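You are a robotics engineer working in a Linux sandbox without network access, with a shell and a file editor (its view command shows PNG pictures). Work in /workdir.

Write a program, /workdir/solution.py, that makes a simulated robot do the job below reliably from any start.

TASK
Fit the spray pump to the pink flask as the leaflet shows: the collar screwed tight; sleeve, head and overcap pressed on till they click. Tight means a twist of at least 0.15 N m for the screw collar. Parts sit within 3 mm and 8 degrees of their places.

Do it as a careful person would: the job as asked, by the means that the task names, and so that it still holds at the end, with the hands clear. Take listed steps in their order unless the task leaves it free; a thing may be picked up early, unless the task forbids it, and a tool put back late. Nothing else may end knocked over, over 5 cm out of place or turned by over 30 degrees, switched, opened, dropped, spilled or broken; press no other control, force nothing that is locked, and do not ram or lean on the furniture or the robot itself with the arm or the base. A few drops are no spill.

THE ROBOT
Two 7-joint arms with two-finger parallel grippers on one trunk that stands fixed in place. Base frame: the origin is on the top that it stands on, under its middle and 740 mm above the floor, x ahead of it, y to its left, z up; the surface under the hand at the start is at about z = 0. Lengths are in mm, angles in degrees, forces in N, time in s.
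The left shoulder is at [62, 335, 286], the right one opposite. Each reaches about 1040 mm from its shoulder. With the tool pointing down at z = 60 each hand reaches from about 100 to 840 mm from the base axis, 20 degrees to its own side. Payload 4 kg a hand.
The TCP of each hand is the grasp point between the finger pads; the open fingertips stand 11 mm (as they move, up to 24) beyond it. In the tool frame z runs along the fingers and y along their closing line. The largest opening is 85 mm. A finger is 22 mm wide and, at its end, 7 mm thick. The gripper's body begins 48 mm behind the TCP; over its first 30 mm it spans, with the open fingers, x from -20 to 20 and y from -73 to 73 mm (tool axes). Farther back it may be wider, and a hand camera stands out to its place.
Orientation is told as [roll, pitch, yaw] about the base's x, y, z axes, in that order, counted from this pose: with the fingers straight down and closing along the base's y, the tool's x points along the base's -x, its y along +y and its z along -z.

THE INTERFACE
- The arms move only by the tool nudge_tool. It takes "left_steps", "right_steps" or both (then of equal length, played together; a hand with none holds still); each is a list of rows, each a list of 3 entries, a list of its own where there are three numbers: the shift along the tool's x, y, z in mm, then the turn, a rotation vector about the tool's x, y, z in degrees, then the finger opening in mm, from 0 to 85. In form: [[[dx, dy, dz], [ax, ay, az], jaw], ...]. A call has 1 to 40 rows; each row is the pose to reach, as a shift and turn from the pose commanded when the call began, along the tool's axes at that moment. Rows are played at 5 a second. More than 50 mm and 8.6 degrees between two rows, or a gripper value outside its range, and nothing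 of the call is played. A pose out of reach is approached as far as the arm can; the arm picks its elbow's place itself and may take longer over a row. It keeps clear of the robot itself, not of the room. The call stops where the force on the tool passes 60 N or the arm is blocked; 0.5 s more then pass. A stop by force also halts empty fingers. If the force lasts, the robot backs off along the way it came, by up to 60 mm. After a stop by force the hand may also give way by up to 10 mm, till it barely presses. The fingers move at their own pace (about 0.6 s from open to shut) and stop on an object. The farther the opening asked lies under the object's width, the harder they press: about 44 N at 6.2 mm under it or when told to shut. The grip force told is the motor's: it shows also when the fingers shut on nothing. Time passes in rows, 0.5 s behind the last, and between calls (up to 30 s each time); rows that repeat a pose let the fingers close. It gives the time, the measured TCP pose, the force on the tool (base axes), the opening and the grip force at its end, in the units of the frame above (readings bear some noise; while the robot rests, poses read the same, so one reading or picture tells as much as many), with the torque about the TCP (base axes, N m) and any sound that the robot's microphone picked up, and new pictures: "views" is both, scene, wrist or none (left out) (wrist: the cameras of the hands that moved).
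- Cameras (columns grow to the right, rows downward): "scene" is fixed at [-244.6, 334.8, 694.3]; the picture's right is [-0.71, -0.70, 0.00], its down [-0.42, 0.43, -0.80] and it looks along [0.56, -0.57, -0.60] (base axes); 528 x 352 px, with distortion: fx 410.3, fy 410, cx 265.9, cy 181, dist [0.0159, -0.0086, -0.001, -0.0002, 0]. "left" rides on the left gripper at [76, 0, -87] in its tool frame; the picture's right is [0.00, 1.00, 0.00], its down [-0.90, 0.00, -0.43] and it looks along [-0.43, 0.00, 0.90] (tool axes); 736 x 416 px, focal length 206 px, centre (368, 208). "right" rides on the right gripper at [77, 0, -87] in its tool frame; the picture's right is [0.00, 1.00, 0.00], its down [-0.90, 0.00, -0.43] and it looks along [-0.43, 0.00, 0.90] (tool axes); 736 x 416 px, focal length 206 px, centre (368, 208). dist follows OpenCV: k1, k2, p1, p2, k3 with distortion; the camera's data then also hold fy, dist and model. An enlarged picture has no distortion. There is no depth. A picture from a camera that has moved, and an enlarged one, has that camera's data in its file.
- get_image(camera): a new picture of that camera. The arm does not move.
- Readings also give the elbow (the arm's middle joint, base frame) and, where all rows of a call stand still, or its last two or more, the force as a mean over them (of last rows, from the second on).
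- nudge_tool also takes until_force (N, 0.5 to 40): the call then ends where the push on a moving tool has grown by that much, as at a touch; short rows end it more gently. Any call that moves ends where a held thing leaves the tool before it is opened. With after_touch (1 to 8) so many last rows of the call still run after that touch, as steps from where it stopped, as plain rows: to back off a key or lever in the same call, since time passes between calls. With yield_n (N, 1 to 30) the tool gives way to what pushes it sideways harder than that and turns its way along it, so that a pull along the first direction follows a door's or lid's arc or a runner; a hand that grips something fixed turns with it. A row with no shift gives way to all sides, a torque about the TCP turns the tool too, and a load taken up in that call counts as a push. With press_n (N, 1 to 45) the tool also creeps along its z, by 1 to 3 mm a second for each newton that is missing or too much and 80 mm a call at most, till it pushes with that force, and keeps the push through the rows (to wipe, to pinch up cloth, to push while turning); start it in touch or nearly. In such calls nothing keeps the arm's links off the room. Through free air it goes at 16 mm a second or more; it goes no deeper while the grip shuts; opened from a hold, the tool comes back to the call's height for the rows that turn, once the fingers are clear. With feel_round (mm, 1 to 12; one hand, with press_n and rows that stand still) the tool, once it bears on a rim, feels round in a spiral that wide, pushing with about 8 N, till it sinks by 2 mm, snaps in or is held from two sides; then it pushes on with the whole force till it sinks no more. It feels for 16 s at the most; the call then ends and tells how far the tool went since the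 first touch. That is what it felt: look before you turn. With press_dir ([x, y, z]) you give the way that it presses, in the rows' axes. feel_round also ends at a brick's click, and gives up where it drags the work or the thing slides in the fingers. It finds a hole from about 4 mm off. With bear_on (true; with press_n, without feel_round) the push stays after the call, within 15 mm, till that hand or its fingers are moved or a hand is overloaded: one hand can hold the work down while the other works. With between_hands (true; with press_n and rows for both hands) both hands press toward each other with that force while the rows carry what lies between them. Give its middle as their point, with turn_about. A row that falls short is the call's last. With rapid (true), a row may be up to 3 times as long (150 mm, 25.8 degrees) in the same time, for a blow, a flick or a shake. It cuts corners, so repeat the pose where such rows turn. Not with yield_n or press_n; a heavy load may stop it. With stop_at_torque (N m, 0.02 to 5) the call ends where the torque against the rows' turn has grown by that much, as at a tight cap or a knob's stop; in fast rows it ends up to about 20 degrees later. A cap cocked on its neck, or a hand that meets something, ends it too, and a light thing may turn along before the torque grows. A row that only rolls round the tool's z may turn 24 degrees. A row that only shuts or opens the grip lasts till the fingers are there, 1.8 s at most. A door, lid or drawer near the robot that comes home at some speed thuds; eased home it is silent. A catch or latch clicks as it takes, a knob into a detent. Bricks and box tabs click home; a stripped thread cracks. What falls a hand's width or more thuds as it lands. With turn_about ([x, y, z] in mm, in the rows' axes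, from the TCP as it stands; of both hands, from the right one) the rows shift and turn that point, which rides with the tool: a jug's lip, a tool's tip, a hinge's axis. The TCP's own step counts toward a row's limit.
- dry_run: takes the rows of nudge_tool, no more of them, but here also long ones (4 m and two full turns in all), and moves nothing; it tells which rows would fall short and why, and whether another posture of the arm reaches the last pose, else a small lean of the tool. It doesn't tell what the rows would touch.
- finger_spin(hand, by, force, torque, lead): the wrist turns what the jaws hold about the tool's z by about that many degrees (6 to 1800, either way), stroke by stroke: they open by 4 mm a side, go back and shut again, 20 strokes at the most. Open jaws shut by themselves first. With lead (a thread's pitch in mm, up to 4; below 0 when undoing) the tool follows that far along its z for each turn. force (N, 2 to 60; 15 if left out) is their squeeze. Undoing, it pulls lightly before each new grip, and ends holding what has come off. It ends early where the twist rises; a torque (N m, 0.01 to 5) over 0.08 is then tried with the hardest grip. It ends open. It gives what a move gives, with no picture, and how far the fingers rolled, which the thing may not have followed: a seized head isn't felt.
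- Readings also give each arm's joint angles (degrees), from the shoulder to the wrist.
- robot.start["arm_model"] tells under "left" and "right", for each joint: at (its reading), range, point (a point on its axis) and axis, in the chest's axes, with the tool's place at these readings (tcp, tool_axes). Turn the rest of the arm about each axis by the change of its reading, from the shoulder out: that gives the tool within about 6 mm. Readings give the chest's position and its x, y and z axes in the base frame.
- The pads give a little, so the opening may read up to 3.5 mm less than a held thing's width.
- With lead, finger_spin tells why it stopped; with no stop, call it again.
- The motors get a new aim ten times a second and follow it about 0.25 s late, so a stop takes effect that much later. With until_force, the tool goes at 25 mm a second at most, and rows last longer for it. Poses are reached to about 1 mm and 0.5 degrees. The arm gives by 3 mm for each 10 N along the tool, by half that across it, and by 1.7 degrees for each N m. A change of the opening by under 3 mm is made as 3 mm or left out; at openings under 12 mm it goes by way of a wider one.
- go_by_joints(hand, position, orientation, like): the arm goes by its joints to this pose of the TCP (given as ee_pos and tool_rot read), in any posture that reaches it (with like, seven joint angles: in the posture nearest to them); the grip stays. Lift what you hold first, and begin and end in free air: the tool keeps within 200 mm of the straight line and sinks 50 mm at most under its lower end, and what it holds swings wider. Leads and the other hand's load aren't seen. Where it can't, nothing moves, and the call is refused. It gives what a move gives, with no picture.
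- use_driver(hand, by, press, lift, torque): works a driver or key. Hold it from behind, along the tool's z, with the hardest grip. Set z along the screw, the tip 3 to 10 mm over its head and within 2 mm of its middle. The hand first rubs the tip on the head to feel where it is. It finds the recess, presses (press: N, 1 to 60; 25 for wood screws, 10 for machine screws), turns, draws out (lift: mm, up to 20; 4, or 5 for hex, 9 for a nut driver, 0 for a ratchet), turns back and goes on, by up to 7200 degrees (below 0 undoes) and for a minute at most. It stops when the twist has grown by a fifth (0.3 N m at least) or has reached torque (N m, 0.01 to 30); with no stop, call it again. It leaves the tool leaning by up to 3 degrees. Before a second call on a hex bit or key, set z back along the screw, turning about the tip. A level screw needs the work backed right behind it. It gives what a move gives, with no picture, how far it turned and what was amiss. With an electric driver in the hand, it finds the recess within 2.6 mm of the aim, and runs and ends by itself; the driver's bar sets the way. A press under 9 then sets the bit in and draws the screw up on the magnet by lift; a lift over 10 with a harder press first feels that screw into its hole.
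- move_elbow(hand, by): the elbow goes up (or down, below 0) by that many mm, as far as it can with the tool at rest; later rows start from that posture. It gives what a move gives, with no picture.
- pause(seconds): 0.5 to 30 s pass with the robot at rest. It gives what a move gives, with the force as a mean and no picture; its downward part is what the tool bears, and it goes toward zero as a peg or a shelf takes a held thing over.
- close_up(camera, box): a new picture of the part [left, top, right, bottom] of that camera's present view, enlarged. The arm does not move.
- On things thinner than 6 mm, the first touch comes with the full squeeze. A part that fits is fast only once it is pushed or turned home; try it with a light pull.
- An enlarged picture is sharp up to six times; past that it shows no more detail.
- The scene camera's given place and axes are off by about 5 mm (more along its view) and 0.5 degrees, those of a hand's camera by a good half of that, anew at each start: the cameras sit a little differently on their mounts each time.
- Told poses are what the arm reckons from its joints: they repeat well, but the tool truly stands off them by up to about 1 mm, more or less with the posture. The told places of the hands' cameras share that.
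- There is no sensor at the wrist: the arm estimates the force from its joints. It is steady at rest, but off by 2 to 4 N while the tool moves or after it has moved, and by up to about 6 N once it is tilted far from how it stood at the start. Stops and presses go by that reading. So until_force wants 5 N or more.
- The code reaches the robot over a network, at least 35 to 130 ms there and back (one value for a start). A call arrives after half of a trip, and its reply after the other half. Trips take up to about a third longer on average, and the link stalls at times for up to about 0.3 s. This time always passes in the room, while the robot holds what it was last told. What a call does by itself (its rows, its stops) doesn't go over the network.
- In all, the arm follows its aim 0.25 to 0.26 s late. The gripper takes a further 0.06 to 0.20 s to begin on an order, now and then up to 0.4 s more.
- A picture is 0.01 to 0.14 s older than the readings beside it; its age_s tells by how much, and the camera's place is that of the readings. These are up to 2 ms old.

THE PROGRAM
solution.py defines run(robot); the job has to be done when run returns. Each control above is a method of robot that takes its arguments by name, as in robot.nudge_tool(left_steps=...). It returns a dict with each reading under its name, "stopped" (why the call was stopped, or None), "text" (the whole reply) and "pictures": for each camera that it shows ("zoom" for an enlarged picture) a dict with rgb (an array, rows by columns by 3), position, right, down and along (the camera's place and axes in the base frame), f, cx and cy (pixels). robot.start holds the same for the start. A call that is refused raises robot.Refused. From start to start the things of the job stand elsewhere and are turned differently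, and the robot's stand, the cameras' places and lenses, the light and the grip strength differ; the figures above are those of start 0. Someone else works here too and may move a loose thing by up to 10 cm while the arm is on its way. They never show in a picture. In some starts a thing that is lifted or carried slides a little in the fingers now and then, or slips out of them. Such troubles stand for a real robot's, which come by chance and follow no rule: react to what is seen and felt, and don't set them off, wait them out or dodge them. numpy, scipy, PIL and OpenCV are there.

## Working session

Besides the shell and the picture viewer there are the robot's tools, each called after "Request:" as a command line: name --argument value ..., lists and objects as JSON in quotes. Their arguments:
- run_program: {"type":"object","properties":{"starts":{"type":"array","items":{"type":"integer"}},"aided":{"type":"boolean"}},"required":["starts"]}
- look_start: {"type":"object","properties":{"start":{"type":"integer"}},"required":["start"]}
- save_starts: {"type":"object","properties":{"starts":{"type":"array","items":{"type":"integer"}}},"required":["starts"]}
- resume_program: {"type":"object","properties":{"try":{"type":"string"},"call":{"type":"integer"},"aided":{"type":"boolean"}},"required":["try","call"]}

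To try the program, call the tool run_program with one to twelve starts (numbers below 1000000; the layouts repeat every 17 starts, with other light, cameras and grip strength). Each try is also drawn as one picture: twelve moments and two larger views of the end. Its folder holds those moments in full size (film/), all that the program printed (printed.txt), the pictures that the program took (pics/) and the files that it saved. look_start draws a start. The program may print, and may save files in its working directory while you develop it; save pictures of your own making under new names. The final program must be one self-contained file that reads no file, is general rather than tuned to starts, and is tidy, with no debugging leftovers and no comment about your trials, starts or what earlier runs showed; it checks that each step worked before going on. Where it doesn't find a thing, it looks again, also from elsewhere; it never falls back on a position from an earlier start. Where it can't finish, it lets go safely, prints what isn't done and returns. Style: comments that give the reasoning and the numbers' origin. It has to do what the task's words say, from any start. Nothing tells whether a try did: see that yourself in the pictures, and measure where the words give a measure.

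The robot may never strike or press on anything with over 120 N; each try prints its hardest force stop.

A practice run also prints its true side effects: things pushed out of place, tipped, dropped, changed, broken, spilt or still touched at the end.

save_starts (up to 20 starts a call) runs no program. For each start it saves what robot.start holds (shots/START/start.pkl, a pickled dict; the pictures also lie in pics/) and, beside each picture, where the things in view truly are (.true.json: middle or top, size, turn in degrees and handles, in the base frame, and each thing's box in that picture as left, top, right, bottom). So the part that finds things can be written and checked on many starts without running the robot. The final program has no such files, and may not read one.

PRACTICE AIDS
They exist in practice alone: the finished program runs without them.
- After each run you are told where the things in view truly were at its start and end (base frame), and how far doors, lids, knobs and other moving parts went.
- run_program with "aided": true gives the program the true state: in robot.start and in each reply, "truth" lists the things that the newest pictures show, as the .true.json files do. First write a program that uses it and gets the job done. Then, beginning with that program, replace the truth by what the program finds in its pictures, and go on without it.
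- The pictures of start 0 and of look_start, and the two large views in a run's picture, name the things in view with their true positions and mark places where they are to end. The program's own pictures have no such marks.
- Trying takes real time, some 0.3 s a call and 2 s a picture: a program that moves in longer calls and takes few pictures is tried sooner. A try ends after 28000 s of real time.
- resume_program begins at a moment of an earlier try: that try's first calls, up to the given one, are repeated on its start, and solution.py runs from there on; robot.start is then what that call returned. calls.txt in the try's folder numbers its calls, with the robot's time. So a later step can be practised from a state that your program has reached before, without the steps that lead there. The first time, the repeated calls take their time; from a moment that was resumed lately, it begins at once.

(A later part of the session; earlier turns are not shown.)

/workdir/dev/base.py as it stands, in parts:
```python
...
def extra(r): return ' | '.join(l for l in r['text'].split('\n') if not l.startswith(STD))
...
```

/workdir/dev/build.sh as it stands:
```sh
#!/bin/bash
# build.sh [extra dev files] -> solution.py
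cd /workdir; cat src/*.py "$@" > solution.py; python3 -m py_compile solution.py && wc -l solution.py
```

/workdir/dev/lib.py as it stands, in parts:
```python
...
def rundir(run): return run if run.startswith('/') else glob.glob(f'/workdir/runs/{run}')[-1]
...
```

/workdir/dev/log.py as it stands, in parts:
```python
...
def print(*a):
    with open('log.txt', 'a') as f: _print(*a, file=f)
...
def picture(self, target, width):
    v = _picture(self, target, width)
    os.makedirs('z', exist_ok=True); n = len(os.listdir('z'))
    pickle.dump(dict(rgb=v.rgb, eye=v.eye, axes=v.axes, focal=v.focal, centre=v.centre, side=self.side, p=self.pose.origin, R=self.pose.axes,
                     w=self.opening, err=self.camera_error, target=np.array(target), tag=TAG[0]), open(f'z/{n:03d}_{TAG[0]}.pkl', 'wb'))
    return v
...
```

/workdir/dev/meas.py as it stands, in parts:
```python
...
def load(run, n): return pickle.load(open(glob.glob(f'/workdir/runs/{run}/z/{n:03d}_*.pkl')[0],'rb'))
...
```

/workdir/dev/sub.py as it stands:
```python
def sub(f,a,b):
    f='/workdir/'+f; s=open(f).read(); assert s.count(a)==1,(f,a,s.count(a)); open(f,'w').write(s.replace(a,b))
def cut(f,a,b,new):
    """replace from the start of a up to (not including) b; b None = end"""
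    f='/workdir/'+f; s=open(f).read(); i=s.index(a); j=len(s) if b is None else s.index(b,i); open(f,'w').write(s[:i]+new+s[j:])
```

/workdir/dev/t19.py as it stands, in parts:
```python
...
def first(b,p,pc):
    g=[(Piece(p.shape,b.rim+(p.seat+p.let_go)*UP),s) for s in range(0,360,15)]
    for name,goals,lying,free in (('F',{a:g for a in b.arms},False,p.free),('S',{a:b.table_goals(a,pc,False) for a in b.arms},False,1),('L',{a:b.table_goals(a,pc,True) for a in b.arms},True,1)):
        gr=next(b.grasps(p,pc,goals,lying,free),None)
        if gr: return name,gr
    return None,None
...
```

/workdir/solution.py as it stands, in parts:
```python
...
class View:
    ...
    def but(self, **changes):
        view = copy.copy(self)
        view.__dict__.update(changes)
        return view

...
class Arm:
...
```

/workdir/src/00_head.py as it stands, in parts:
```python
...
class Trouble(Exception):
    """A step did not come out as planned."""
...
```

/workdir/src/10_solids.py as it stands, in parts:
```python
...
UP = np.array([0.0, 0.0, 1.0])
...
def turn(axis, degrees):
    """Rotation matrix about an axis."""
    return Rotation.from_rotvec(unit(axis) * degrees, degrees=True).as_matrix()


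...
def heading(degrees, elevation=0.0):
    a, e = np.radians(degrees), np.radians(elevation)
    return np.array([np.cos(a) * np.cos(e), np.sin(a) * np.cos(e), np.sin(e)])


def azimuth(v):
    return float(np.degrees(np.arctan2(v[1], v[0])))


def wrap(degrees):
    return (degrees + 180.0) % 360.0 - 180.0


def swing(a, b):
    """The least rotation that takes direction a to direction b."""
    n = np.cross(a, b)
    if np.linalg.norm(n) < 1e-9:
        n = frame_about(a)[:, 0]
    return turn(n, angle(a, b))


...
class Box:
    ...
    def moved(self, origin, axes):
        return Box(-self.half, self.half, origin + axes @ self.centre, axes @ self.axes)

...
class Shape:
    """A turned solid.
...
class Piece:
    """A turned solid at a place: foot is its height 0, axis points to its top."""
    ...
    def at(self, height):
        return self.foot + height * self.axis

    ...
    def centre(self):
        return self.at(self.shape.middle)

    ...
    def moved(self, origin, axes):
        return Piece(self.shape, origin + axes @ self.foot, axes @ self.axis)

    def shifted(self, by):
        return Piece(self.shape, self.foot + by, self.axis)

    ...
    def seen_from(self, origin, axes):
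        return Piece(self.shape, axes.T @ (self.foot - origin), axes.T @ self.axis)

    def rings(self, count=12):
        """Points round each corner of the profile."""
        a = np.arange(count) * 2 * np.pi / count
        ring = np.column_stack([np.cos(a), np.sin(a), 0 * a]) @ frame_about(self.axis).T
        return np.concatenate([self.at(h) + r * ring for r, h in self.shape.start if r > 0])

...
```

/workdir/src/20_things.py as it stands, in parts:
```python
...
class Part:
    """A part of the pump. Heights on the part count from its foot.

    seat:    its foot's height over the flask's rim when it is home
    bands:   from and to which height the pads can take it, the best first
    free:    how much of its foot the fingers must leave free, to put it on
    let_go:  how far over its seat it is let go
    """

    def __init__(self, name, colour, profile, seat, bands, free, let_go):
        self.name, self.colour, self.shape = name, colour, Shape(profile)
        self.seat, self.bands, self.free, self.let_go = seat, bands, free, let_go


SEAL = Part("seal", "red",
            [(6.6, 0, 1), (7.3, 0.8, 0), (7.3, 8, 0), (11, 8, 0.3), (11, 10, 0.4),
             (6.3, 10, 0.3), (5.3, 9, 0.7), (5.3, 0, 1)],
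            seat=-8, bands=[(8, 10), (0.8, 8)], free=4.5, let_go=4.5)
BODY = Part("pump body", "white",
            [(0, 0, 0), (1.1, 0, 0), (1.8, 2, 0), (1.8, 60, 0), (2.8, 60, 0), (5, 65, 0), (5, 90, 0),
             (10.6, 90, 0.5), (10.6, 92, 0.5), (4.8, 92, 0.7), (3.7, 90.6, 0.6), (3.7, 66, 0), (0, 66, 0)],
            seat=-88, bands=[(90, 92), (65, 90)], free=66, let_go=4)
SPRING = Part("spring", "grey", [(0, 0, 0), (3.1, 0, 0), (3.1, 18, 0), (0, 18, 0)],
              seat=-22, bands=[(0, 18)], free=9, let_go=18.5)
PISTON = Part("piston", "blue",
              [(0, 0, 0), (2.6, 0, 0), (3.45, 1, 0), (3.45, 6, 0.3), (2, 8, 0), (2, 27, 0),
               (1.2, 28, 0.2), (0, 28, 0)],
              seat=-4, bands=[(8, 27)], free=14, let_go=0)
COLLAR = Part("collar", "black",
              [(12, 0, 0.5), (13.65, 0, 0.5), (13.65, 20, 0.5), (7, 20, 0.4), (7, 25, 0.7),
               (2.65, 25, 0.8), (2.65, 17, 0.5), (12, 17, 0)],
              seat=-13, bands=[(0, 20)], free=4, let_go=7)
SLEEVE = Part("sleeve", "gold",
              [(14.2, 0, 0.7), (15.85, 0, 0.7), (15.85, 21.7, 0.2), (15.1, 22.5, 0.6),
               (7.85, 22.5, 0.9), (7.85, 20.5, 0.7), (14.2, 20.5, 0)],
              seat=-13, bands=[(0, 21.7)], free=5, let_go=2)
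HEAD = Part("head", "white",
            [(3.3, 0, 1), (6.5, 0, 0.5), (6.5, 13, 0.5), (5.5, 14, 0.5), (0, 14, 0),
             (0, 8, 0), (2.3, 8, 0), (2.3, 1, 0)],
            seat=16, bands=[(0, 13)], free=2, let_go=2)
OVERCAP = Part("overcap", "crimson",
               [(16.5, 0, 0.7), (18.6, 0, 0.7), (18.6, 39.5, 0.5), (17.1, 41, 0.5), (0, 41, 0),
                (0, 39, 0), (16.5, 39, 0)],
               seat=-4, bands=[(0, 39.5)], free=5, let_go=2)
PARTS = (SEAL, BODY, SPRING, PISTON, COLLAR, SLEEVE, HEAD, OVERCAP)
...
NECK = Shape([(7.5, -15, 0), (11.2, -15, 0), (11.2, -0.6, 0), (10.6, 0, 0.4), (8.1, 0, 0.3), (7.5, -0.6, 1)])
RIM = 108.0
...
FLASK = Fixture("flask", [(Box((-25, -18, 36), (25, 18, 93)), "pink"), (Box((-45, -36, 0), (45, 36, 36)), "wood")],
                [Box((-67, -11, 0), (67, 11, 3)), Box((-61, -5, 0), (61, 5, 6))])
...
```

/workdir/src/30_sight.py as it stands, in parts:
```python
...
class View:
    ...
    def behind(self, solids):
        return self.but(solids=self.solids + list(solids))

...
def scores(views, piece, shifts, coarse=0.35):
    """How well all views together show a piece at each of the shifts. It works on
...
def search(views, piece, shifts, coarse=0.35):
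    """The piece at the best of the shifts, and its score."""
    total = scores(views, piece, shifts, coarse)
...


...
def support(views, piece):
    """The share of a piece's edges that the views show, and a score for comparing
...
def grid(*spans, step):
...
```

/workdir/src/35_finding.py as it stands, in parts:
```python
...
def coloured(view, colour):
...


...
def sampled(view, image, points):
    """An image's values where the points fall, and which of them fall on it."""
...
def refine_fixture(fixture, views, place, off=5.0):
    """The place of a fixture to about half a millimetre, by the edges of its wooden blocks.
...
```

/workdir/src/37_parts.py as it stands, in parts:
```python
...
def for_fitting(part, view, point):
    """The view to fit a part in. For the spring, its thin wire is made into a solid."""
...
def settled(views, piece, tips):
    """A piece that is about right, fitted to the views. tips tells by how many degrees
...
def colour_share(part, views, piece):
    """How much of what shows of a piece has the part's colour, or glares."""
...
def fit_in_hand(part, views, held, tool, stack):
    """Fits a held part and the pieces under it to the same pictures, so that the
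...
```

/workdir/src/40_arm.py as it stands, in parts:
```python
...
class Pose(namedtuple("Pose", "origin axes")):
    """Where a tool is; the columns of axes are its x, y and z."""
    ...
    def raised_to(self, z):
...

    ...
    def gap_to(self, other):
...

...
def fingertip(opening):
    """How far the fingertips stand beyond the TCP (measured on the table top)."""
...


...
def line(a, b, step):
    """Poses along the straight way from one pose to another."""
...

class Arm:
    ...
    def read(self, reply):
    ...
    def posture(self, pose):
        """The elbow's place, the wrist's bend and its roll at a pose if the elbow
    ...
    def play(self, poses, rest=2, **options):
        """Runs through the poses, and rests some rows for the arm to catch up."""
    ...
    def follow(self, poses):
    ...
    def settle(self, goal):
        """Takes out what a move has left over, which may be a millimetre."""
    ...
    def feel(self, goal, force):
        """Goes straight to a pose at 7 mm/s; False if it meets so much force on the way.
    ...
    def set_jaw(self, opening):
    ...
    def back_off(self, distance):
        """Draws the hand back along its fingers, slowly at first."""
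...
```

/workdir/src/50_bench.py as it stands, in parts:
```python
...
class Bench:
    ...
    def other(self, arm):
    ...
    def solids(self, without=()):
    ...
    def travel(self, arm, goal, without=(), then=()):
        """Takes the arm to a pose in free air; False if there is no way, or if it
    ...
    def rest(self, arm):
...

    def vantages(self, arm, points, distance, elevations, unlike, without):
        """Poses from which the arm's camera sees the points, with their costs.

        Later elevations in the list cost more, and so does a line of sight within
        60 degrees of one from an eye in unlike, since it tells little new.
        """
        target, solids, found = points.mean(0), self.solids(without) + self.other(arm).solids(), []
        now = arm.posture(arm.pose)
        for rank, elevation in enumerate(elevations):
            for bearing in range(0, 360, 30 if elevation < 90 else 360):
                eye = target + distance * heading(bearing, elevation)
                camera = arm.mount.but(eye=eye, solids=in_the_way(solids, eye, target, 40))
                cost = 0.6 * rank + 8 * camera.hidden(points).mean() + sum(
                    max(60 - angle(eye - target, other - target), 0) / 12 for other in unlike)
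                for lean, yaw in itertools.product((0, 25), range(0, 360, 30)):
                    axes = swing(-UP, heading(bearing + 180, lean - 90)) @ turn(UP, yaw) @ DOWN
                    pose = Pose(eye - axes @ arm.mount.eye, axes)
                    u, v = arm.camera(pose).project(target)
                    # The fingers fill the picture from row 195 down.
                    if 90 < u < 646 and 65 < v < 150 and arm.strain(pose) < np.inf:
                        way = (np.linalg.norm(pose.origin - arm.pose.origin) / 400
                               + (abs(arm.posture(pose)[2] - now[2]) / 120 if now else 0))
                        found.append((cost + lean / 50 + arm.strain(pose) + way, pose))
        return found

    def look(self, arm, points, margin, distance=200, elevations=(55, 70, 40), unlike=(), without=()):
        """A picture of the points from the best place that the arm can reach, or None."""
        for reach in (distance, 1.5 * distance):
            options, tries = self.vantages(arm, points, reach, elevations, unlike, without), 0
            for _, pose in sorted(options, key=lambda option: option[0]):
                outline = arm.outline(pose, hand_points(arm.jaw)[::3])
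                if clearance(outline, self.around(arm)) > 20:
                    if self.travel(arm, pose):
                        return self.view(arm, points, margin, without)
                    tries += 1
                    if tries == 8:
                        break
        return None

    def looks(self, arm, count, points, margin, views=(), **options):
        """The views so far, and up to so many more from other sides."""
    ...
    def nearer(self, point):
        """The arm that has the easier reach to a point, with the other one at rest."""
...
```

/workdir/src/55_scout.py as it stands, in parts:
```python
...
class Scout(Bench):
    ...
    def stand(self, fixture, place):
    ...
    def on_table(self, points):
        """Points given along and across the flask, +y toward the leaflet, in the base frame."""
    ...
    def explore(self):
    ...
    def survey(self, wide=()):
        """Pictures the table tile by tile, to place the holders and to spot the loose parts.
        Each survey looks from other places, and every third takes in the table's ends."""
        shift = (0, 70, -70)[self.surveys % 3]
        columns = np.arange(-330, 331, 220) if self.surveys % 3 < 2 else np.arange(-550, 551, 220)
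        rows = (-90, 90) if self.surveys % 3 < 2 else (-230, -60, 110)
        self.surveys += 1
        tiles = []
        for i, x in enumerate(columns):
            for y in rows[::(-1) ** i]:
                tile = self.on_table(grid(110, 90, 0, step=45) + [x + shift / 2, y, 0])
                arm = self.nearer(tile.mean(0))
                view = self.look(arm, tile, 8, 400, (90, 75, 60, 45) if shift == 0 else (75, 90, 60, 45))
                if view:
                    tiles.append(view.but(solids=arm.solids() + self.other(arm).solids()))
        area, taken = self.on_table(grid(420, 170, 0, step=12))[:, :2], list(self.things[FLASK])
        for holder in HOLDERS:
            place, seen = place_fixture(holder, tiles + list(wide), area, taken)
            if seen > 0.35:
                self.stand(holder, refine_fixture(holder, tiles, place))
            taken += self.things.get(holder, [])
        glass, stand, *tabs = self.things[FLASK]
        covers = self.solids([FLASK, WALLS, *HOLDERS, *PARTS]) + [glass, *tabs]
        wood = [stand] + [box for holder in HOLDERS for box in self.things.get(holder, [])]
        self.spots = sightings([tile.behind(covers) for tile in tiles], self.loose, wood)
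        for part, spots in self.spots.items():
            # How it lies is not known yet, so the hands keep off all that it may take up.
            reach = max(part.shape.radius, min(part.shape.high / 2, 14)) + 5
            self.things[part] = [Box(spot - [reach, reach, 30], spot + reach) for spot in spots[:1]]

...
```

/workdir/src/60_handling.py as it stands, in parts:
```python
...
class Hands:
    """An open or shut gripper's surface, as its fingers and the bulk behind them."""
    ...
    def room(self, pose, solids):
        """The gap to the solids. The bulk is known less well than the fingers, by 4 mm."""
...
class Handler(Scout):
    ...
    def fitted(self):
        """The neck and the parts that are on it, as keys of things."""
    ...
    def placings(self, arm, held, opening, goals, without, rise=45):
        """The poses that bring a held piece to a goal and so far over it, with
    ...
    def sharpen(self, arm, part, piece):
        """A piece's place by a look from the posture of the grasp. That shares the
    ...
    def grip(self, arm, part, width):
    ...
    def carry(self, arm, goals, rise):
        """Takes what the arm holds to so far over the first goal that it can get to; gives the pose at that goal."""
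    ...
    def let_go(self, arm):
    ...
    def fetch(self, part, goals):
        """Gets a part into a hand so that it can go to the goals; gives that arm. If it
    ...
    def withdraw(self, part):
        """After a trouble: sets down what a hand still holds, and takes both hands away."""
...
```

```bash
cd /workdir/dev; python3 - <<'E'
from sub import *
f='src/20_things.py'
cut(f,'''    seat:    its foot''','''SEAL = Part(''','''    entry:   its foot's height over the flask's rim where the close fit begins
    let_go:  that height where it is let go
    seat:    that height when it is home
    bands:   from and to which height the pads can take it, the best first
    free:    how much of its foot the fingers must leave free, to put it on
    """

    def __init__(self, name, colour, profile, entry, let_go, seat, bands, free):
        self.name, self.colour, self.shape = name, colour, Shape(profile)
        self.entry, self.let_go, self.seat, self.bands, self.free = entry, let_go, seat, bands, free


''')
sub(f,'seat=-8, bands=[(8, 10), (0.8, 8)], free=4.5, let_go=4.5)','entry=0, let_go=-3.5, seat=-8, bands=[(8, 10), (0.8, 8)], free=4.5)')
sub(f,'seat=-88, bands=[(90, 92), (65, 90)], free=66, let_go=4)','entry=-58, let_go=-84, seat=-88, bands=[(90, 92), (65, 90)], free=66)')
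sub(f,'seat=-22, bands=[(0, 18)], free=9, let_go=18.5)','entry=4, let_go=-3.5, seat=-22, bands=[(0, 18)], free=9)')
sub(f,'seat=-4, bands=[(8, 27)], free=14, let_go=0)','entry=4, let_go=-4, seat=-4, bands=[(8, 27)], free=14)')
sub(f,'seat=-13, bands=[(0, 20)], free=4, let_go=7)','entry=7, let_go=-6, seat=-13, bands=[(0, 20)], free=4)')
sub(f,'seat=-13, bands=[(0, 21.7)], free=5, let_go=2)','entry=7, let_go=-11, seat=-13, bands=[(0, 21.7)], free=5)')
sub(f,'seat=16, bands=[(0, 13)], free=2, let_go=2)','entry=24, let_go=19, seat=16, bands=[(0, 13)], free=2)')
sub(f,'seat=-4, bands=[(0, 39.5)], free=5, let_go=2)','entry=10, let_go=-2, seat=-4, bands=[(0, 39.5)], free=5)')
for g in ('t19.py',): sub('dev/'+g,'(p.seat+p.let_go)','p.let_go')
f='src/50_bench.py'
sub(f,'def vantages(self, arm, points, distance, elevations, unlike, without):','def vantages(self, arm, points, distance, elevations, unlike, without, side):')
sub(f,'''        Later elevations in the list cost more, and so does a line of sight within
        60 degrees of one from an eye in unlike, since it tells little new.
''','''        Later elevations in the list cost more, so does a bearing off the side asked
        for, and so does a line of sight within 60 degrees of one from an eye in unlike,
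        since it tells little new.
''')
sub(f,'''            for bearing in range(0, 360, 30 if elevation < 90 else 360):
''','''            for bearing in (side or 0) + np.arange(0, 360, 30 if elevation < 90 else 360):
''')
sub(f,'''                for lean, yaw in itertools.product((0, 25)''','''                cost += 0 if side is None else abs(wrap(bearing - side)) / 10
                for lean, yaw in itertools.product((0, 25)''')
sub(f,'unlike=(), without=()):\n        """A picture of the points','unlike=(), without=(), side=None):\n        """A picture of the points')
sub(f,'self.vantages(arm, points, reach, elevations, unlike, without), 0','self.vantages(arm, points, reach, elevations, unlike, without, side), 0')
f='src/55_scout.py'
sub(f,'''        area, taken = self.on_table(''','''        self.stand(FLASK, refine_fixture(FLASK, tiles, self.places[FLASK], off=3))
        area, taken = self.on_table(''')
s=open('/workdir/src/37_parts.py').read()
s+='''

def nozzle_in(view, piece):
    """How dark the darkest spot at the nozzle's height is on the side of the head
    that faces the camera, from 0 to 1, and its bearing."""
    piece, _ = search([view], piece, grid(2, 2, 0, step=0.1) @ view.axes.T, coarse=0.15)
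    bearings = azimuth(view.eye - piece.foot) + np.arange(-75, 76)
    ring = HEAD.shape.radius * np.array([heading(bearing) for bearing in bearings])
    spot, plain = (np.mean([sampled(view, view.rgb.mean(2), piece.at(h) + ring)[0] for h in heights], axis=0)
                   for heights in ((9.3, 10, 10.7), (6, 7)))
    # The nozzle is 2.6 mm wide, which makes 23 degrees.
    dark = np.convolve(np.clip(1 - spot / (plain + 1), 0, 1), np.hanning(33) / 16, "same")
    return dark.max(), bearings[np.argmax(dark)]
'''
open('/workdir/src/37_parts.py','w').write(s)
E
cat > ../src/70_job.py <<'E'


# ---------------------------------------------------------------------------
# The job
# ---------------------------------------------------------------------------

# What each part has to be centred on.
MATES = {SEAL: NECK, BODY: SEAL, SPRING: BODY, PISTON: BODY, COLLAR: PISTON,
         SLEEVE: COLLAR, HEAD: PISTON, OVERCAP: SLEEVE}
# The opening at which the fingertips bear on a part's top, and pass what stands out of it.
PRESSING = {SEAL: 12, BODY: 8, PISTON: 0, SLEEVE: 18.5, HEAD: 0, OVERCAP: 10}
CLICKING = (SLEEVE, HEAD, OVERCAP)
# A push fit takes 45 N at most, and the robot stops at 60.
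FIRM = 50.0
# The arm gives by 3 mm for each 10 N along the tool.
STIFFNESS = 10 / 3
# Well over the 0.15 N m that count as tight; the thread's pitch in mm.
TORQUE, PITCH = 0.25, 2.5


class Fitter(Handler):
    def stack(self, last=None):
        """The pieces on the neck that may show from outside."""
        keys = sorted((key for key in self.fitted() if key is not SPRING), key=lambda key: key is last)
        return [self.things[key][0] for key in keys]

    def upright(self, part, height):
        return Piece(part.shape, self.rim + height * UP)

    def goals(self, part):
        return [(self.upright(part, part.let_go), spin) for spin in range(0, 360, 15)]

    def align(self, arm, part):
        """Both cameras look at the held part over its mate. Gives the pose in which it is let go."""
        piece, stack, observer = arm.held.moved(*arm.pose), self.stack(MATES[part]), self.other(arm)
        mate = stack[-1].rings(8)
        points = np.concatenate([piece.rings(8), mate[mate[:, 2] > stack[-1].most[2] - 10]])
        views = self.looks(observer, 2, points, 8, elevations=(30, 45, 60), without=self.fitted())
        self.rest(observer)
        views.insert(0, self.view(arm, points, 8, self.fitted()))
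        piece, share, offset = fit_in_hand(part, views, piece, arm.pose.axes, stack)
        if share < 0.3:
            raise Trouble(f"the {part.name} does not sit in the fingers as it should")
        arm.held = piece.seen_from(*arm.pose)
        # The flask has a millimetre of play in its stand.
        self.rim = self.rim + offset * [1, 1, 0]
        for key in self.fitted():
            self.things[key] = [self.things[key][0].shifted(offset * [1, 1, 0])]
        axes = swing(piece.axis, UP) @ arm.pose.axes
        return Pose(self.rim + (part.let_go + offset[2]) * UP - axes @ arm.held.foot, axes)

    def slip(self, arm, part):
        """By how much the held part has shifted in the hand's own picture."""
        piece = arm.held.moved(*arm.pose)
        view = for_fitting(part, self.view(arm, piece.rings(8), 8), piece.centre)
        shifts = grid(6, 6, 0, step=0.2) @ view.axes.T
        return np.linalg.norm(shifts[np.argmax(scores([view], piece, shifts) - np.linalg.norm(shifts, axis=1))])

    def insert(self, arm, part, pose):
        """Lowers the held part to the pose, or as far as the fingers allow; False if it doesn't go in."""
        hands, depth = Hands(arm.opening, self.opening), part.entry - part.let_go
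        for short in np.arange(0, depth - 2.4, 0.25):
            if hands.room(pose.shifted(short * UP), self.solids()) > 0.8:
                break
        else:
            raise Trouble(f"the {part.name} sits too deep in the fingers")
        above, end = pose.shifted((depth + 1.5) * UP), pose.shifted(short * UP)
        arm.settle(above.raised_to(arm.pose.origin[2]))
        if not arm.feel(above, 8):
            return False
        arm.settle(above)
        if self.slip(arm, part) > 1:
            return False
        # The seal and the piston rub all the way in.
        arm.feel(end, {SEAL: 18, PISTON: 25}.get(part, 12))
        return arm.pose.origin[2] - pose.origin[2] < max(min(depth - 2, short + 2.5), depth / 2)

    def put_on(self, arm, part):
        rise = max(piece.most[2] for piece in self.stack()) + 12 - RIM - part.let_go
        self.carry(arm, self.goals(part), rise)
        for _ in range(5):
            pose = self.align(arm, part)
            hover = pose.shifted(rise * UP)
            distance, turned = arm.pose.gap_to(hover)
            if distance > 25 or turned > 12:
                self.carry(arm, self.goals(part), rise)
            elif distance < 4 and turned < 3 and self.insert(arm, part, pose):
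                self.things[part] = [arm.held.moved(*arm.pose)]
                self.let_go(arm)
                return
            else:
                arm.follow(line(arm.pose, hover, 4))
        raise Trouble(f"the {part.name} does not go on")

    def free_arm(self):
        """The arm that is out already, or else the nearer one."""
        return next((arm for arm in self.arms if arm.pose.gap_to(arm.home)[0] > 10), None) or self.nearer(self.rim)

    def inspect(self, part):
        """The part as it stands on the neck, or None if it doesn't."""
        points = self.upright(part, part.seat + 3).rings(8)
        views = self.looks(self.free_arm(), 2, points[points[:, 2] > RIM - 15], 12, elevations=(40, 55, 30),
                           without=[part] + self.fitted())
        views = [view.behind(self.stack()) for view in views]
        # How much of it shows depends on its height, so the fit starts from several.
        pieces = [settled(views, self.upright(part, height), (2, 2))
                  for height in np.arange(part.seat, min(part.entry, part.seat + 20), 3)]
        piece = max(pieces, key=lambda piece: support(views, piece)[1])
        if support(views, piece)[0] < 0.35 or colour_share(part, views, piece) < 0.25 or piece.tilt > 12:
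            return None
        self.things[part] = [piece]
        return piece

    def reach_down(self, part, piece, opening, height, aside=0, twist=0):
        """Brings a hand straight down till its fingertips are at a height of a piece on
        the neck, with room for its wrist to twist by so much. Gives the arm."""
        held, options = Piece(part.shape, [0, aside, fingertip(opening) + height], -UP), []
        piece, rise = Piece(part.shape, piece.centre - part.shape.middle * UP), part.shape.high - height + 30
        for arm in self.arms:
            for cost, pose in self.placings(arm, held, opening, [(piece, spin) for spin in range(0, 360, 20)],
                                            [part] + self.fitted(), rise):
                halfway = arm.posture(Pose(pose.origin, turn(UP, twist / 2) @ pose.axes))
                options.append((cost + abs(halfway[2]) / 40 + (arm is not self.free_arm()), arm, pose))
        for _, arm, pose in sorted(options, key=lambda option: option[0])[:12]:
            self.rest(self.other(arm))
            if self.travel(arm, pose.shifted(rise * UP), then=[pose]):
                break
        else:
            raise Trouble(f"no hand gets over the {part.name}")
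        # Open fingers leave the camera a view of it.
        arm.set_jaw(max(opening, 2 * part.shape.radius + 10))
        pose = pose.shifted((self.sharpen(arm, part, piece).centre - piece.centre) * [1, 1, 0])
        arm.set_jaw(opening)
        self.opening = opening
        above = pose.shifted((max(part.shape.high - height, 0) + 3) * UP)
        arm.follow(line(arm.pose, above, 10))
        arm.settle(above)
        if not arm.feel(pose, 8):
            raise Trouble(f"the fingers met something over the {part.name}")
        arm.settle(pose)
        return arm

    def press(self, part, piece):
        """Pushes a part home with the fingertips, adding 6 N at a time."""
        # The piston's thin stem goes under one finger, not into the crack between both.
        arm = self.reach_down(part, piece, PRESSING[part], part.shape.high + 2, aside=3.5 * (part is PISTON))
        start, free = arm.pose, arm.force
        home = RIM + part.seat + part.shape.high + fingertip(PRESSING[part])
        while arm.pose.origin[2] > home - 3:
            borne = (arm.force - free)[2]
            clicked = any(each.clicked for each in self.arms)
            if borne > FIRM or borne > 20 and (clicked if part in CLICKING else arm.pose.origin[2] < home + 0.5):
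                break
            step = min(6, FIRM + 1.5 - borne) / STIFFNESS
            if arm.play([Pose(np.append(start.origin[:2], arm.pose.origin[2] - step), start.axes)], rest=1)["stopped"]:
                break
        arm.back_off(STAND_BACK)

    def screw(self, piece):
        """Screws the collar down; True once it is tight."""
        width = 2 * COLLAR.shape.radius
        arm = self.reach_down(COLLAR, piece, width + 10, 6)
        self.grip(arm, COLLAR, width)
        # One turn more than its height asks for lets it find the thread's start.
        degrees = 360 * (max(piece.foot[2] - RIM - COLLAR.seat, 0) / PITCH + 1)
        reply = arm.read(self.robot.finger_spin(hand=arm.side, by=degrees, force=20, torque=TORQUE, lead=PITCH))
        arm.jaw = arm.opening
        self.let_go(arm)
        return "torque asked for" in reply["text"]

    def label_side(self):
        """The bearing of the flask's label: the broad side that shows less pink."""
        pink = {}
        for sign in (1, -1):
            points = self.on_table(grid(12, 0, 12, step=4) + [0, 19 * sign, 67])
            side = self.places[FLASK][2] + 90 * sign
            view = self.look(self.free_arm(), points, 20, elevations=(45, 30), side=side)
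            pink[side] = sampled(view, coloured(view, "pink"), points)[0].mean() if view else 0.5
        return min(pink, key=pink.get)

    def nozzle(self, piece, front):
        """The nozzle's bearing, from a look that has it near the head's middle."""
        sides = [front + by for by in (0, 120, -120, 180, 60, -60)]
        while sides:
            side = sides.pop(0)
            view = self.look(self.free_arm(), piece.rings(8), 8, 160, (30, 45), without=[HEAD], side=side)
            dark, bearing = nozzle_in(view, piece) if view else (0, 0)
            if dark > 0.25:
                if abs(wrap(bearing - azimuth(view.eye - piece.foot))) < 45 or abs(wrap(bearing - side)) < 20:
                    return bearing
                sides.insert(0, bearing)
        raise Trouble("the head's nozzle does not show")

    def aim(self, piece):
        """Turns the loose head on its stem till the nozzle faces the label's side, as on the leaflet."""
        front, width = self.label_side(), 2 * HEAD.shape.radius
        for _ in range(4):
            twist = wrap(front - self.nozzle(piece, front))
            if abs(twist) < 3.5:
                return
            arm = self.reach_down(HEAD, piece, width + 10, 4, twist=twist)
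            self.grip(arm, HEAD, width)
            arm.follow([Pose(arm.pose.origin, turn(UP, by) @ arm.pose.axes)
                        for by in np.linspace(0, twist, int(abs(twist) / 6) + 2)])
            self.let_go(arm)
        raise Trouble("the head does not turn")

    def spring_is_in(self):
        self.look(self.free_arm(), self.rim + grid(4, 4, 0, step=4), 10, 170, (90, 80))
        return True

    def is_home(self, part, piece):
        return piece is not None and abs(piece.centre[2] - self.upright(part, part.seat).centre[2]) < 1.5 \
            and piece.tilt < 5

    def fasten(self, part):
        """Brings a part home that has been put on. True if it is, None if it isn't on at all."""
        if part is SPRING:
            return self.spring_is_in() or None
        piece = self.inspect(part)
        if piece is None:
            return None
        if part is COLLAR:
            if not self.screw(piece):
                return False
        elif part in (BODY, PISTON) and self.is_home(part, piece):
            return True
        else:
            if part is HEAD and not any(arm.clicked for arm in self.arms):
                self.aim(piece)
            self.press(part, piece)
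        return self.is_home(part, self.inspect(part))

    def install(self, part):
        for arm in self.arms:
            arm.clicked = False
        on = False
        for _ in range(7):
            try:
                if not on:
                    self.put_on(self.fetch(part, self.goals(part)), part)
                    on = True
                home = self.fasten(part)
                if home:
                    self.things[part] = [self.upright(part, part.seat)]
                    self.loose.remove(part)
                    return
                if home is None:
                    on, self.spots[part] = False, [self.upright(part, part.entry).centre]
            except (Trouble, self.robot.Refused) as trouble:
                print(f"Trying again, as {trouble}.")
                self.withdraw(part)
        raise Trouble(f"the {part.name} does not go home")


def run(robot):
    fitter = Fitter(robot)
    try:
        fitter.explore()
        for part in PARTS:
            fitter.install(part)
    except (Trouble, Missing, robot.Refused) as trouble:
        print(f"Stopped, as {trouble}. Not fitted: {', '.join(part.name for part in fitter.loose)}.")
    fitter.withdraw((fitter.loose or PARTS)[0])
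E
```

```text
(no output)
```

```bash
cd /workdir; df -h . | tail -1; du -sh runs; ls runs/016_start30 | head -20; cat > dev/log.py <<'E'


# ---- DEV ONLY -------------------------------------------------------------
import os, pickle, time, json, traceback
np.set_printoptions(precision=2, suppress=True, legacy='1.21')
TRUTH = {}; NOW = [0.0, 0]
TN = dict(zip(PARTS, ['neck seal','pump body','pump spring','pump piston','screw collar','collar sleeve','spray head','spray overcap']))
_print = print
def log(*a):
    with open('log.txt', 'a') as f: _print(f'{NOW[0]:5.0f} [{NOW[1]}]', *a, file=f)
def print(*a): log('PRINT', *a); _print(*a)
class Spy:
    STD = ('time', 'left_', 'right_', 'chest', 'head pan', 'left joints', 'right joints')
    def __init__(s, robot):
        s.r, s.start, s.Refused = robot, robot.start, robot.Refused
        s.note(robot.start)
    def note(s, r):
        for t in r.get('truth') or []: TRUTH[t['name']] = t
        if 'time' in r: NOW[0] = float(r['time'])
    def __getattr__(s, name):
        def call(**kw):
            NOW[1] += 1
            try: r = getattr(s.r, name)(**kw)
            except s.Refused as e: log('   ! REFUSED', name, str(e)[:200]); raise
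            s.note(r)
            x = ' | '.join(l for l in r['text'].split('\n') if l and not l.startswith(s.STD) and not l.startswith('stops so far'))
            if name not in ('close_up', 'get_image') and x and (name != 'dry_run' or 'short' in x): log('   !', name, x[:230])
            return r
        return call
def brief(x):
    if isinstance(x, (Part, Fixture)): return x.name
    if isinstance(x, Arm): return x.side
    if isinstance(x, Piece): return f'<{x.foot} ax{x.axis}>'
    if isinstance(x, Pose): return f'({x.origin} t{x.tilt:.1f} y{azimuth(x.axes[:,0]):.0f})'
    if isinstance(x, Grasp): return f'G({x.arm.side} held{brief(x.hold.held)} spin{x.spin} open{x.opening:.0f})'
    if isinstance(x, Answer): return f'A({x.score:.0f} {x.support:.2f} {brief(x.piece)})'
    if isinstance(x, View): return 'V'
    if isinstance(x, (float, np.floating)): return f'{x:.2f}'
    if isinstance(x, np.ndarray): return str(x) if x.size <= 6 else '..'
    if isinstance(x, (list, tuple)): return '[' + ' '.join(brief(y) for y in x) + ']' if len(x) <= 3 else f'[{len(x)}]'
    if isinstance(x, dict): return '{}'
    return str(x)
def truth(a):
    for x in a:
        if isinstance(x, Part) and TN[x] in TRUTH: t = TRUTH[TN[x]]; return f"  T{t['centre']} tilt{t['tilt']} z{t['foot_top_z']}"
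    return ''
def _strip(x):
    if isinstance(x, View): return x.but(cache={})
    if isinstance(x, list): return [_strip(y) for y in x]
    return x.name if isinstance(x, Part) else x
class _P(pickle.Pickler):
    def reducer_override(s, o):
        if isinstance(o, (View, Box, Piece, Shape)): return dict, ({'_cls': type(o).__name__, **o.__dict__},)
        return NotImplemented
def keep(tag, a):
    os.makedirs('k', exist_ok=True); _P(open(f'k/{NOW[1]:04d}_{tag}.pkl', 'wb')).dump([_strip(x) for x in a])
def traced(f, name, method, save=False, extra=None, args=True):
    def g(*a, **k):
        b = a[1:] if method else a
        if save: keep(name + ''.join('_' + x.name.split()[-1] for x in b[:1] if isinstance(x, Part)), b)
        t0 = time.process_time()
        try: r = f(*a, **k)
        except Exception as e: log(name, *map(brief, b), 'RAISED', repr(e)[:150] + truth(b)); raise
        log(name, *(map(brief, b) if args else ()), '->', brief(r), extra(*a) if extra else '', truth(b), f'cpu{time.process_time()-t0:.0f}' if time.process_time() - t0 > 3 else '')
        return r
    return g
def _forces(s, *a): return ' '.join(f'F{x.force}' for x in s.arms if x.pose.gap_to(x.home)[0] > 10)
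for n, e in dict(unfold=None, calibrate=lambda s, a: f'{a.camera_error} rim{s.rim}', survey=lambda s, *a: ' '.join(f'{k.name}{v}' for k, v in s.places.items()) + '\n        ' + ' '.join(f'{k.name}{v[0].round() if v else None}' for k, v in s.spots.items()),
                 examine=None, sharpen=None, take=lambda s, p, g: f'w{g.arm.opening} {brief(g.arm.pose)}', carry=None, set_down=None, withdraw=None, rehome=None, align=lambda s, a, p: f'now{brief(a.pose)} held{brief(a.held)}', slip=None,
                 insert=lambda s, a, *r: f'at{a.pose.origin} F{a.force}', inspect=None, reach_down=None, press=None, screw=None, label_side=None, nozzle=None, install=None).items():
    setattr(Fitter, n, traced(getattr(Fitter, n), n, True, extra=e))
for n, sv in dict(recognise=False, fit_in_hand=True, nozzle_in=True).items(): globals()[n] = traced(globals()[n], n, False, sv, args=False)
_cs = colour_share
def colour_share(part, views, piece):
    r = _cs(part, views, piece); keep('seen_' + part.name.split()[-1], [part, views, piece]); log(f'   colour {r:.2f} support {support([for_fitting(part, v, piece.centre) for v in views], piece)[0]:.2f}'); return r
_pick = Fitter.pick
def pick(s, part, piece, goals, lying, free):
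    r = _pick(s, part, piece, goals, lying, free)
    if r is None: log('pick NONE', part.name, lying, free)
    return r
Fitter.pick = pick
_look = Fitter.look
def look(s, arm, points, *a, **k):
    r = _look(s, arm, points, *a, **k)
    if r is None: log('look NONE', arm.side, points.mean(0))
    return r
Fitter.look = look
_play = Arm.play
def play(s, poses, rest=2, **o):
    r = _play(s, poses, rest, **o)
    if (rest == 1 and not o) or (o and np.linalg.norm(s.force) > 6): log(f'      {s.pose.origin} F{s.force}')
    return r
Arm.play = play
_run = run
def run(robot):
    try: _run(Spy(robot))
    except Exception: log(traceback.format_exc()); raise
    log('END cpu', time.process_time())
E
cat >> dev/lib.py <<'E'
def _undo(x):
    if isinstance(x,dict) and '_cls' in x:
        o=object.__new__(globals()[x['_cls']]); o.__dict__.update({k:_undo(v) for k,v in x.items() if k!='_cls'}); return o
    if isinstance(x,list): return [_undo(y) for y in x]
    if isinstance(x,str): return {p.name:p for p in PARTS}.get(x,x)
    return x
def kept(run,pat): return [(os.path.basename(f)[:-4],_undo(pickle.load(open(f,'rb')))) for f in sorted(glob.glob(f'{rundir(run)}/k/{pat}.pkl'))]
E
dev/build.sh dev/log.py; python3 -m pyflakes solution.py 2>/dev/null | head; python3 -c "import numpy; print(numpy.__version__)"; python3 -c "exec(open('solution.py').read())"
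```

```text
/dev/vda        252G  2.7G   79G   4% /
1.3G	runs
calls.txt
film
film.png
log.txt
pics
printed.txt
solution.py
truth.json
z
2150 solution.py
2.3.5
```

Request:
run_program --starts '[4,9,15]' --aided true

```text
start 4: the program ran to its end; ended at 795 s after 535 calls; force stops 0; side effects: sp bottle tipped; picture: runs/017_start4/film.png
truly, at the start (base frame, mm): neck seal middle [370.0, 267.0, 5.0], turned 78.0 degrees; pump body middle [207.0, 300.0, 54.0], turned -74.0 degrees; pump spring middle [330.0, 294.0, 9.0], turned -178.0 degrees; pump piston middle [244.0, 167.0, 30.0], turned -74.0 degrees; screw collar middle [221.0, 80.0, 13.0], turned 73.0 degrees; collar sleeve middle [232.0, -293.0, 11.0], turned 112.0 degrees; spray head middle [341.0, 55.0, 7.0], turned -102.0 degrees; spray overcap middle [360.0, -150.0, 21.0], turned 70.0 degrees; square spray flask middle [300.0, 0.0, 58.0], turned -90.0 degrees; leaflet middle [546.0, 104.0, 133.0], turned -95.0 degrees; pump holder middle [225.0, 234.0, 41.0], turned -74.0 degrees; closure holder middle [290.0, -220.0, 9.0], turned -90.0 degrees
truly, at the end (base frame, mm): 
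Trying again, as the seal does not go on.
Trying again, as the seal does not go on.
Stopped, as the seal is nowhere to be seen. Not fitted: seal, pump body, spring, piston, collar, sleeve, head, overcap.

start 9: the program ran to its end; ended at 481 s after 344 calls; force stops 0; side effects: none; picture: runs/017_start9/film.png
truly, at the start (base frame, mm): neck seal middle [394.0, 169.0, 5.0], turned 45.0 degrees; pump body middle [261.0, 244.0, 54.0], turned -92.0 degrees; pump piston middle [256.0, 106.0, 30.0], turned -92.0 degrees; screw collar middle [413.0, -335.0, 13.0], turned 45.0 degrees; collar sleeve middle [255.0, 10.0, 11.0], turned 48.0 degrees; spray head middle [312.0, 45.0, 7.0], turned -94.0 degrees; spray overcap middle [357.0, -141.0, 21.0], turned -50.0 degrees; leaflet middle [562.0, -12.0, 133.0], turned -83.0 degrees; square spray flask middle [350.0, -50.0, 58.0], turned -90.0 degrees; closure holder middle [314.0, -246.0, 9.0], turned -88.0 degrees; pump holder middle [258.0, 176.0, 41.0], turned -92.0 degrees
truly, at the end (base frame, mm): neck seal middle [350.0, -50.0, 109.0], turned 36.0 degrees; pump body middle [261.0, 244.0, 54.0], turned -92.0 degrees; pump spring middle [251.0, -157.0, 9.0], turned -150.0 degrees; pump piston middle [256.0, 106.0, 30.0], turned -92.0 degrees; screw collar middle [413.0, -335.0, 13.0], turned 45.0 degrees; collar sleeve middle [255.0, 10.0, 11.0], turned 48.0 degrees; spray head middle [312.0, 45.0, 7.0], turned -94.0 degrees; spray overcap middle [357.0, -141.0, 21.0], turned -50.0 degrees; closure holder middle [314.0, -246.0, 9.0], turned -88.0 degrees; pump holder middle [258.0, 176.0, 41.0], turned -92.0 degrees
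Stopped, as the seal is nowhere to be seen. Not fitted: seal, pump body, spring, piston, collar, sleeve, head, overcap.

start 15: the program ran to its end; ended at 1850 s after 1260 calls; force stops 0; side effects: none; picture: runs/017_start15/film.png
truly, at the start (base frame, mm): neck seal middle [432.0, 383.0, 5.0], turned 70.0 degrees; pump body middle [296.0, 365.0, 54.0], turned -70.0 degrees; pump spring middle [436.0, 237.0, 9.0], turned 131.0 degrees; pump piston middle [343.0, 234.0, 30.0], turned -70.0 degrees; screw collar middle [440.0, 154.0, 13.0], turned 18.0 degrees; collar sleeve middle [425.0, -33.0, 11.0], turned -165.0 degrees; spray head middle [354.0, -264.0, 7.0], turned 128.0 degrees; spray overcap middle [267.0, -255.0, 21.0], turned 144.0 degrees; square spray flask middle [350.0, 100.0, 58.0], turned -90.0 degrees; leaflet middle [591.0, 78.0, 133.0], turned -93.0 degrees; closure holder middle [340.0, -120.0, 9.0], turned -90.0 degrees; pump holder middle [319.0, 300.0, 41.0], turned -70.0 degrees
truly, at the end (base frame, mm): neck seal middle [350.0, 100.0, 105.0], turned -109.0 degrees; pump body middle [350.0, 100.0, 66.0], turned -8.0 degrees; pump piston middle [350.0, 100.0, 117.0], turned -61.0 degrees; screw collar middle [350.0, 100.0, 107.0], turned 21.0 degrees; collar sleeve middle [350.0, 100.0, 106.0], turned -149.0 degrees; spray overcap middle [267.0, -255.0, 21.0], turned 144.0 degrees; pump holder middle [320.0, 300.0, 41.0], turned -70.0 degrees; leaflet middle [591.0, 78.0, 133.0], turned -93.0 degrees; square spray flask middle [350.0, 100.0, 58.0], turned -90.0 degrees
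Trying again, as the head does not go on.
Trying again, as the head does not go on.
Trying again, as the head does not go on.
Trying again, as the head does not go on.
Trying again, as the head does not go on.
Trying again, as the left hand did not get where it should.
Trying again, as there is no place to look from.
Stopped, as the head does not go home. Not fitted: head, overcap.
```

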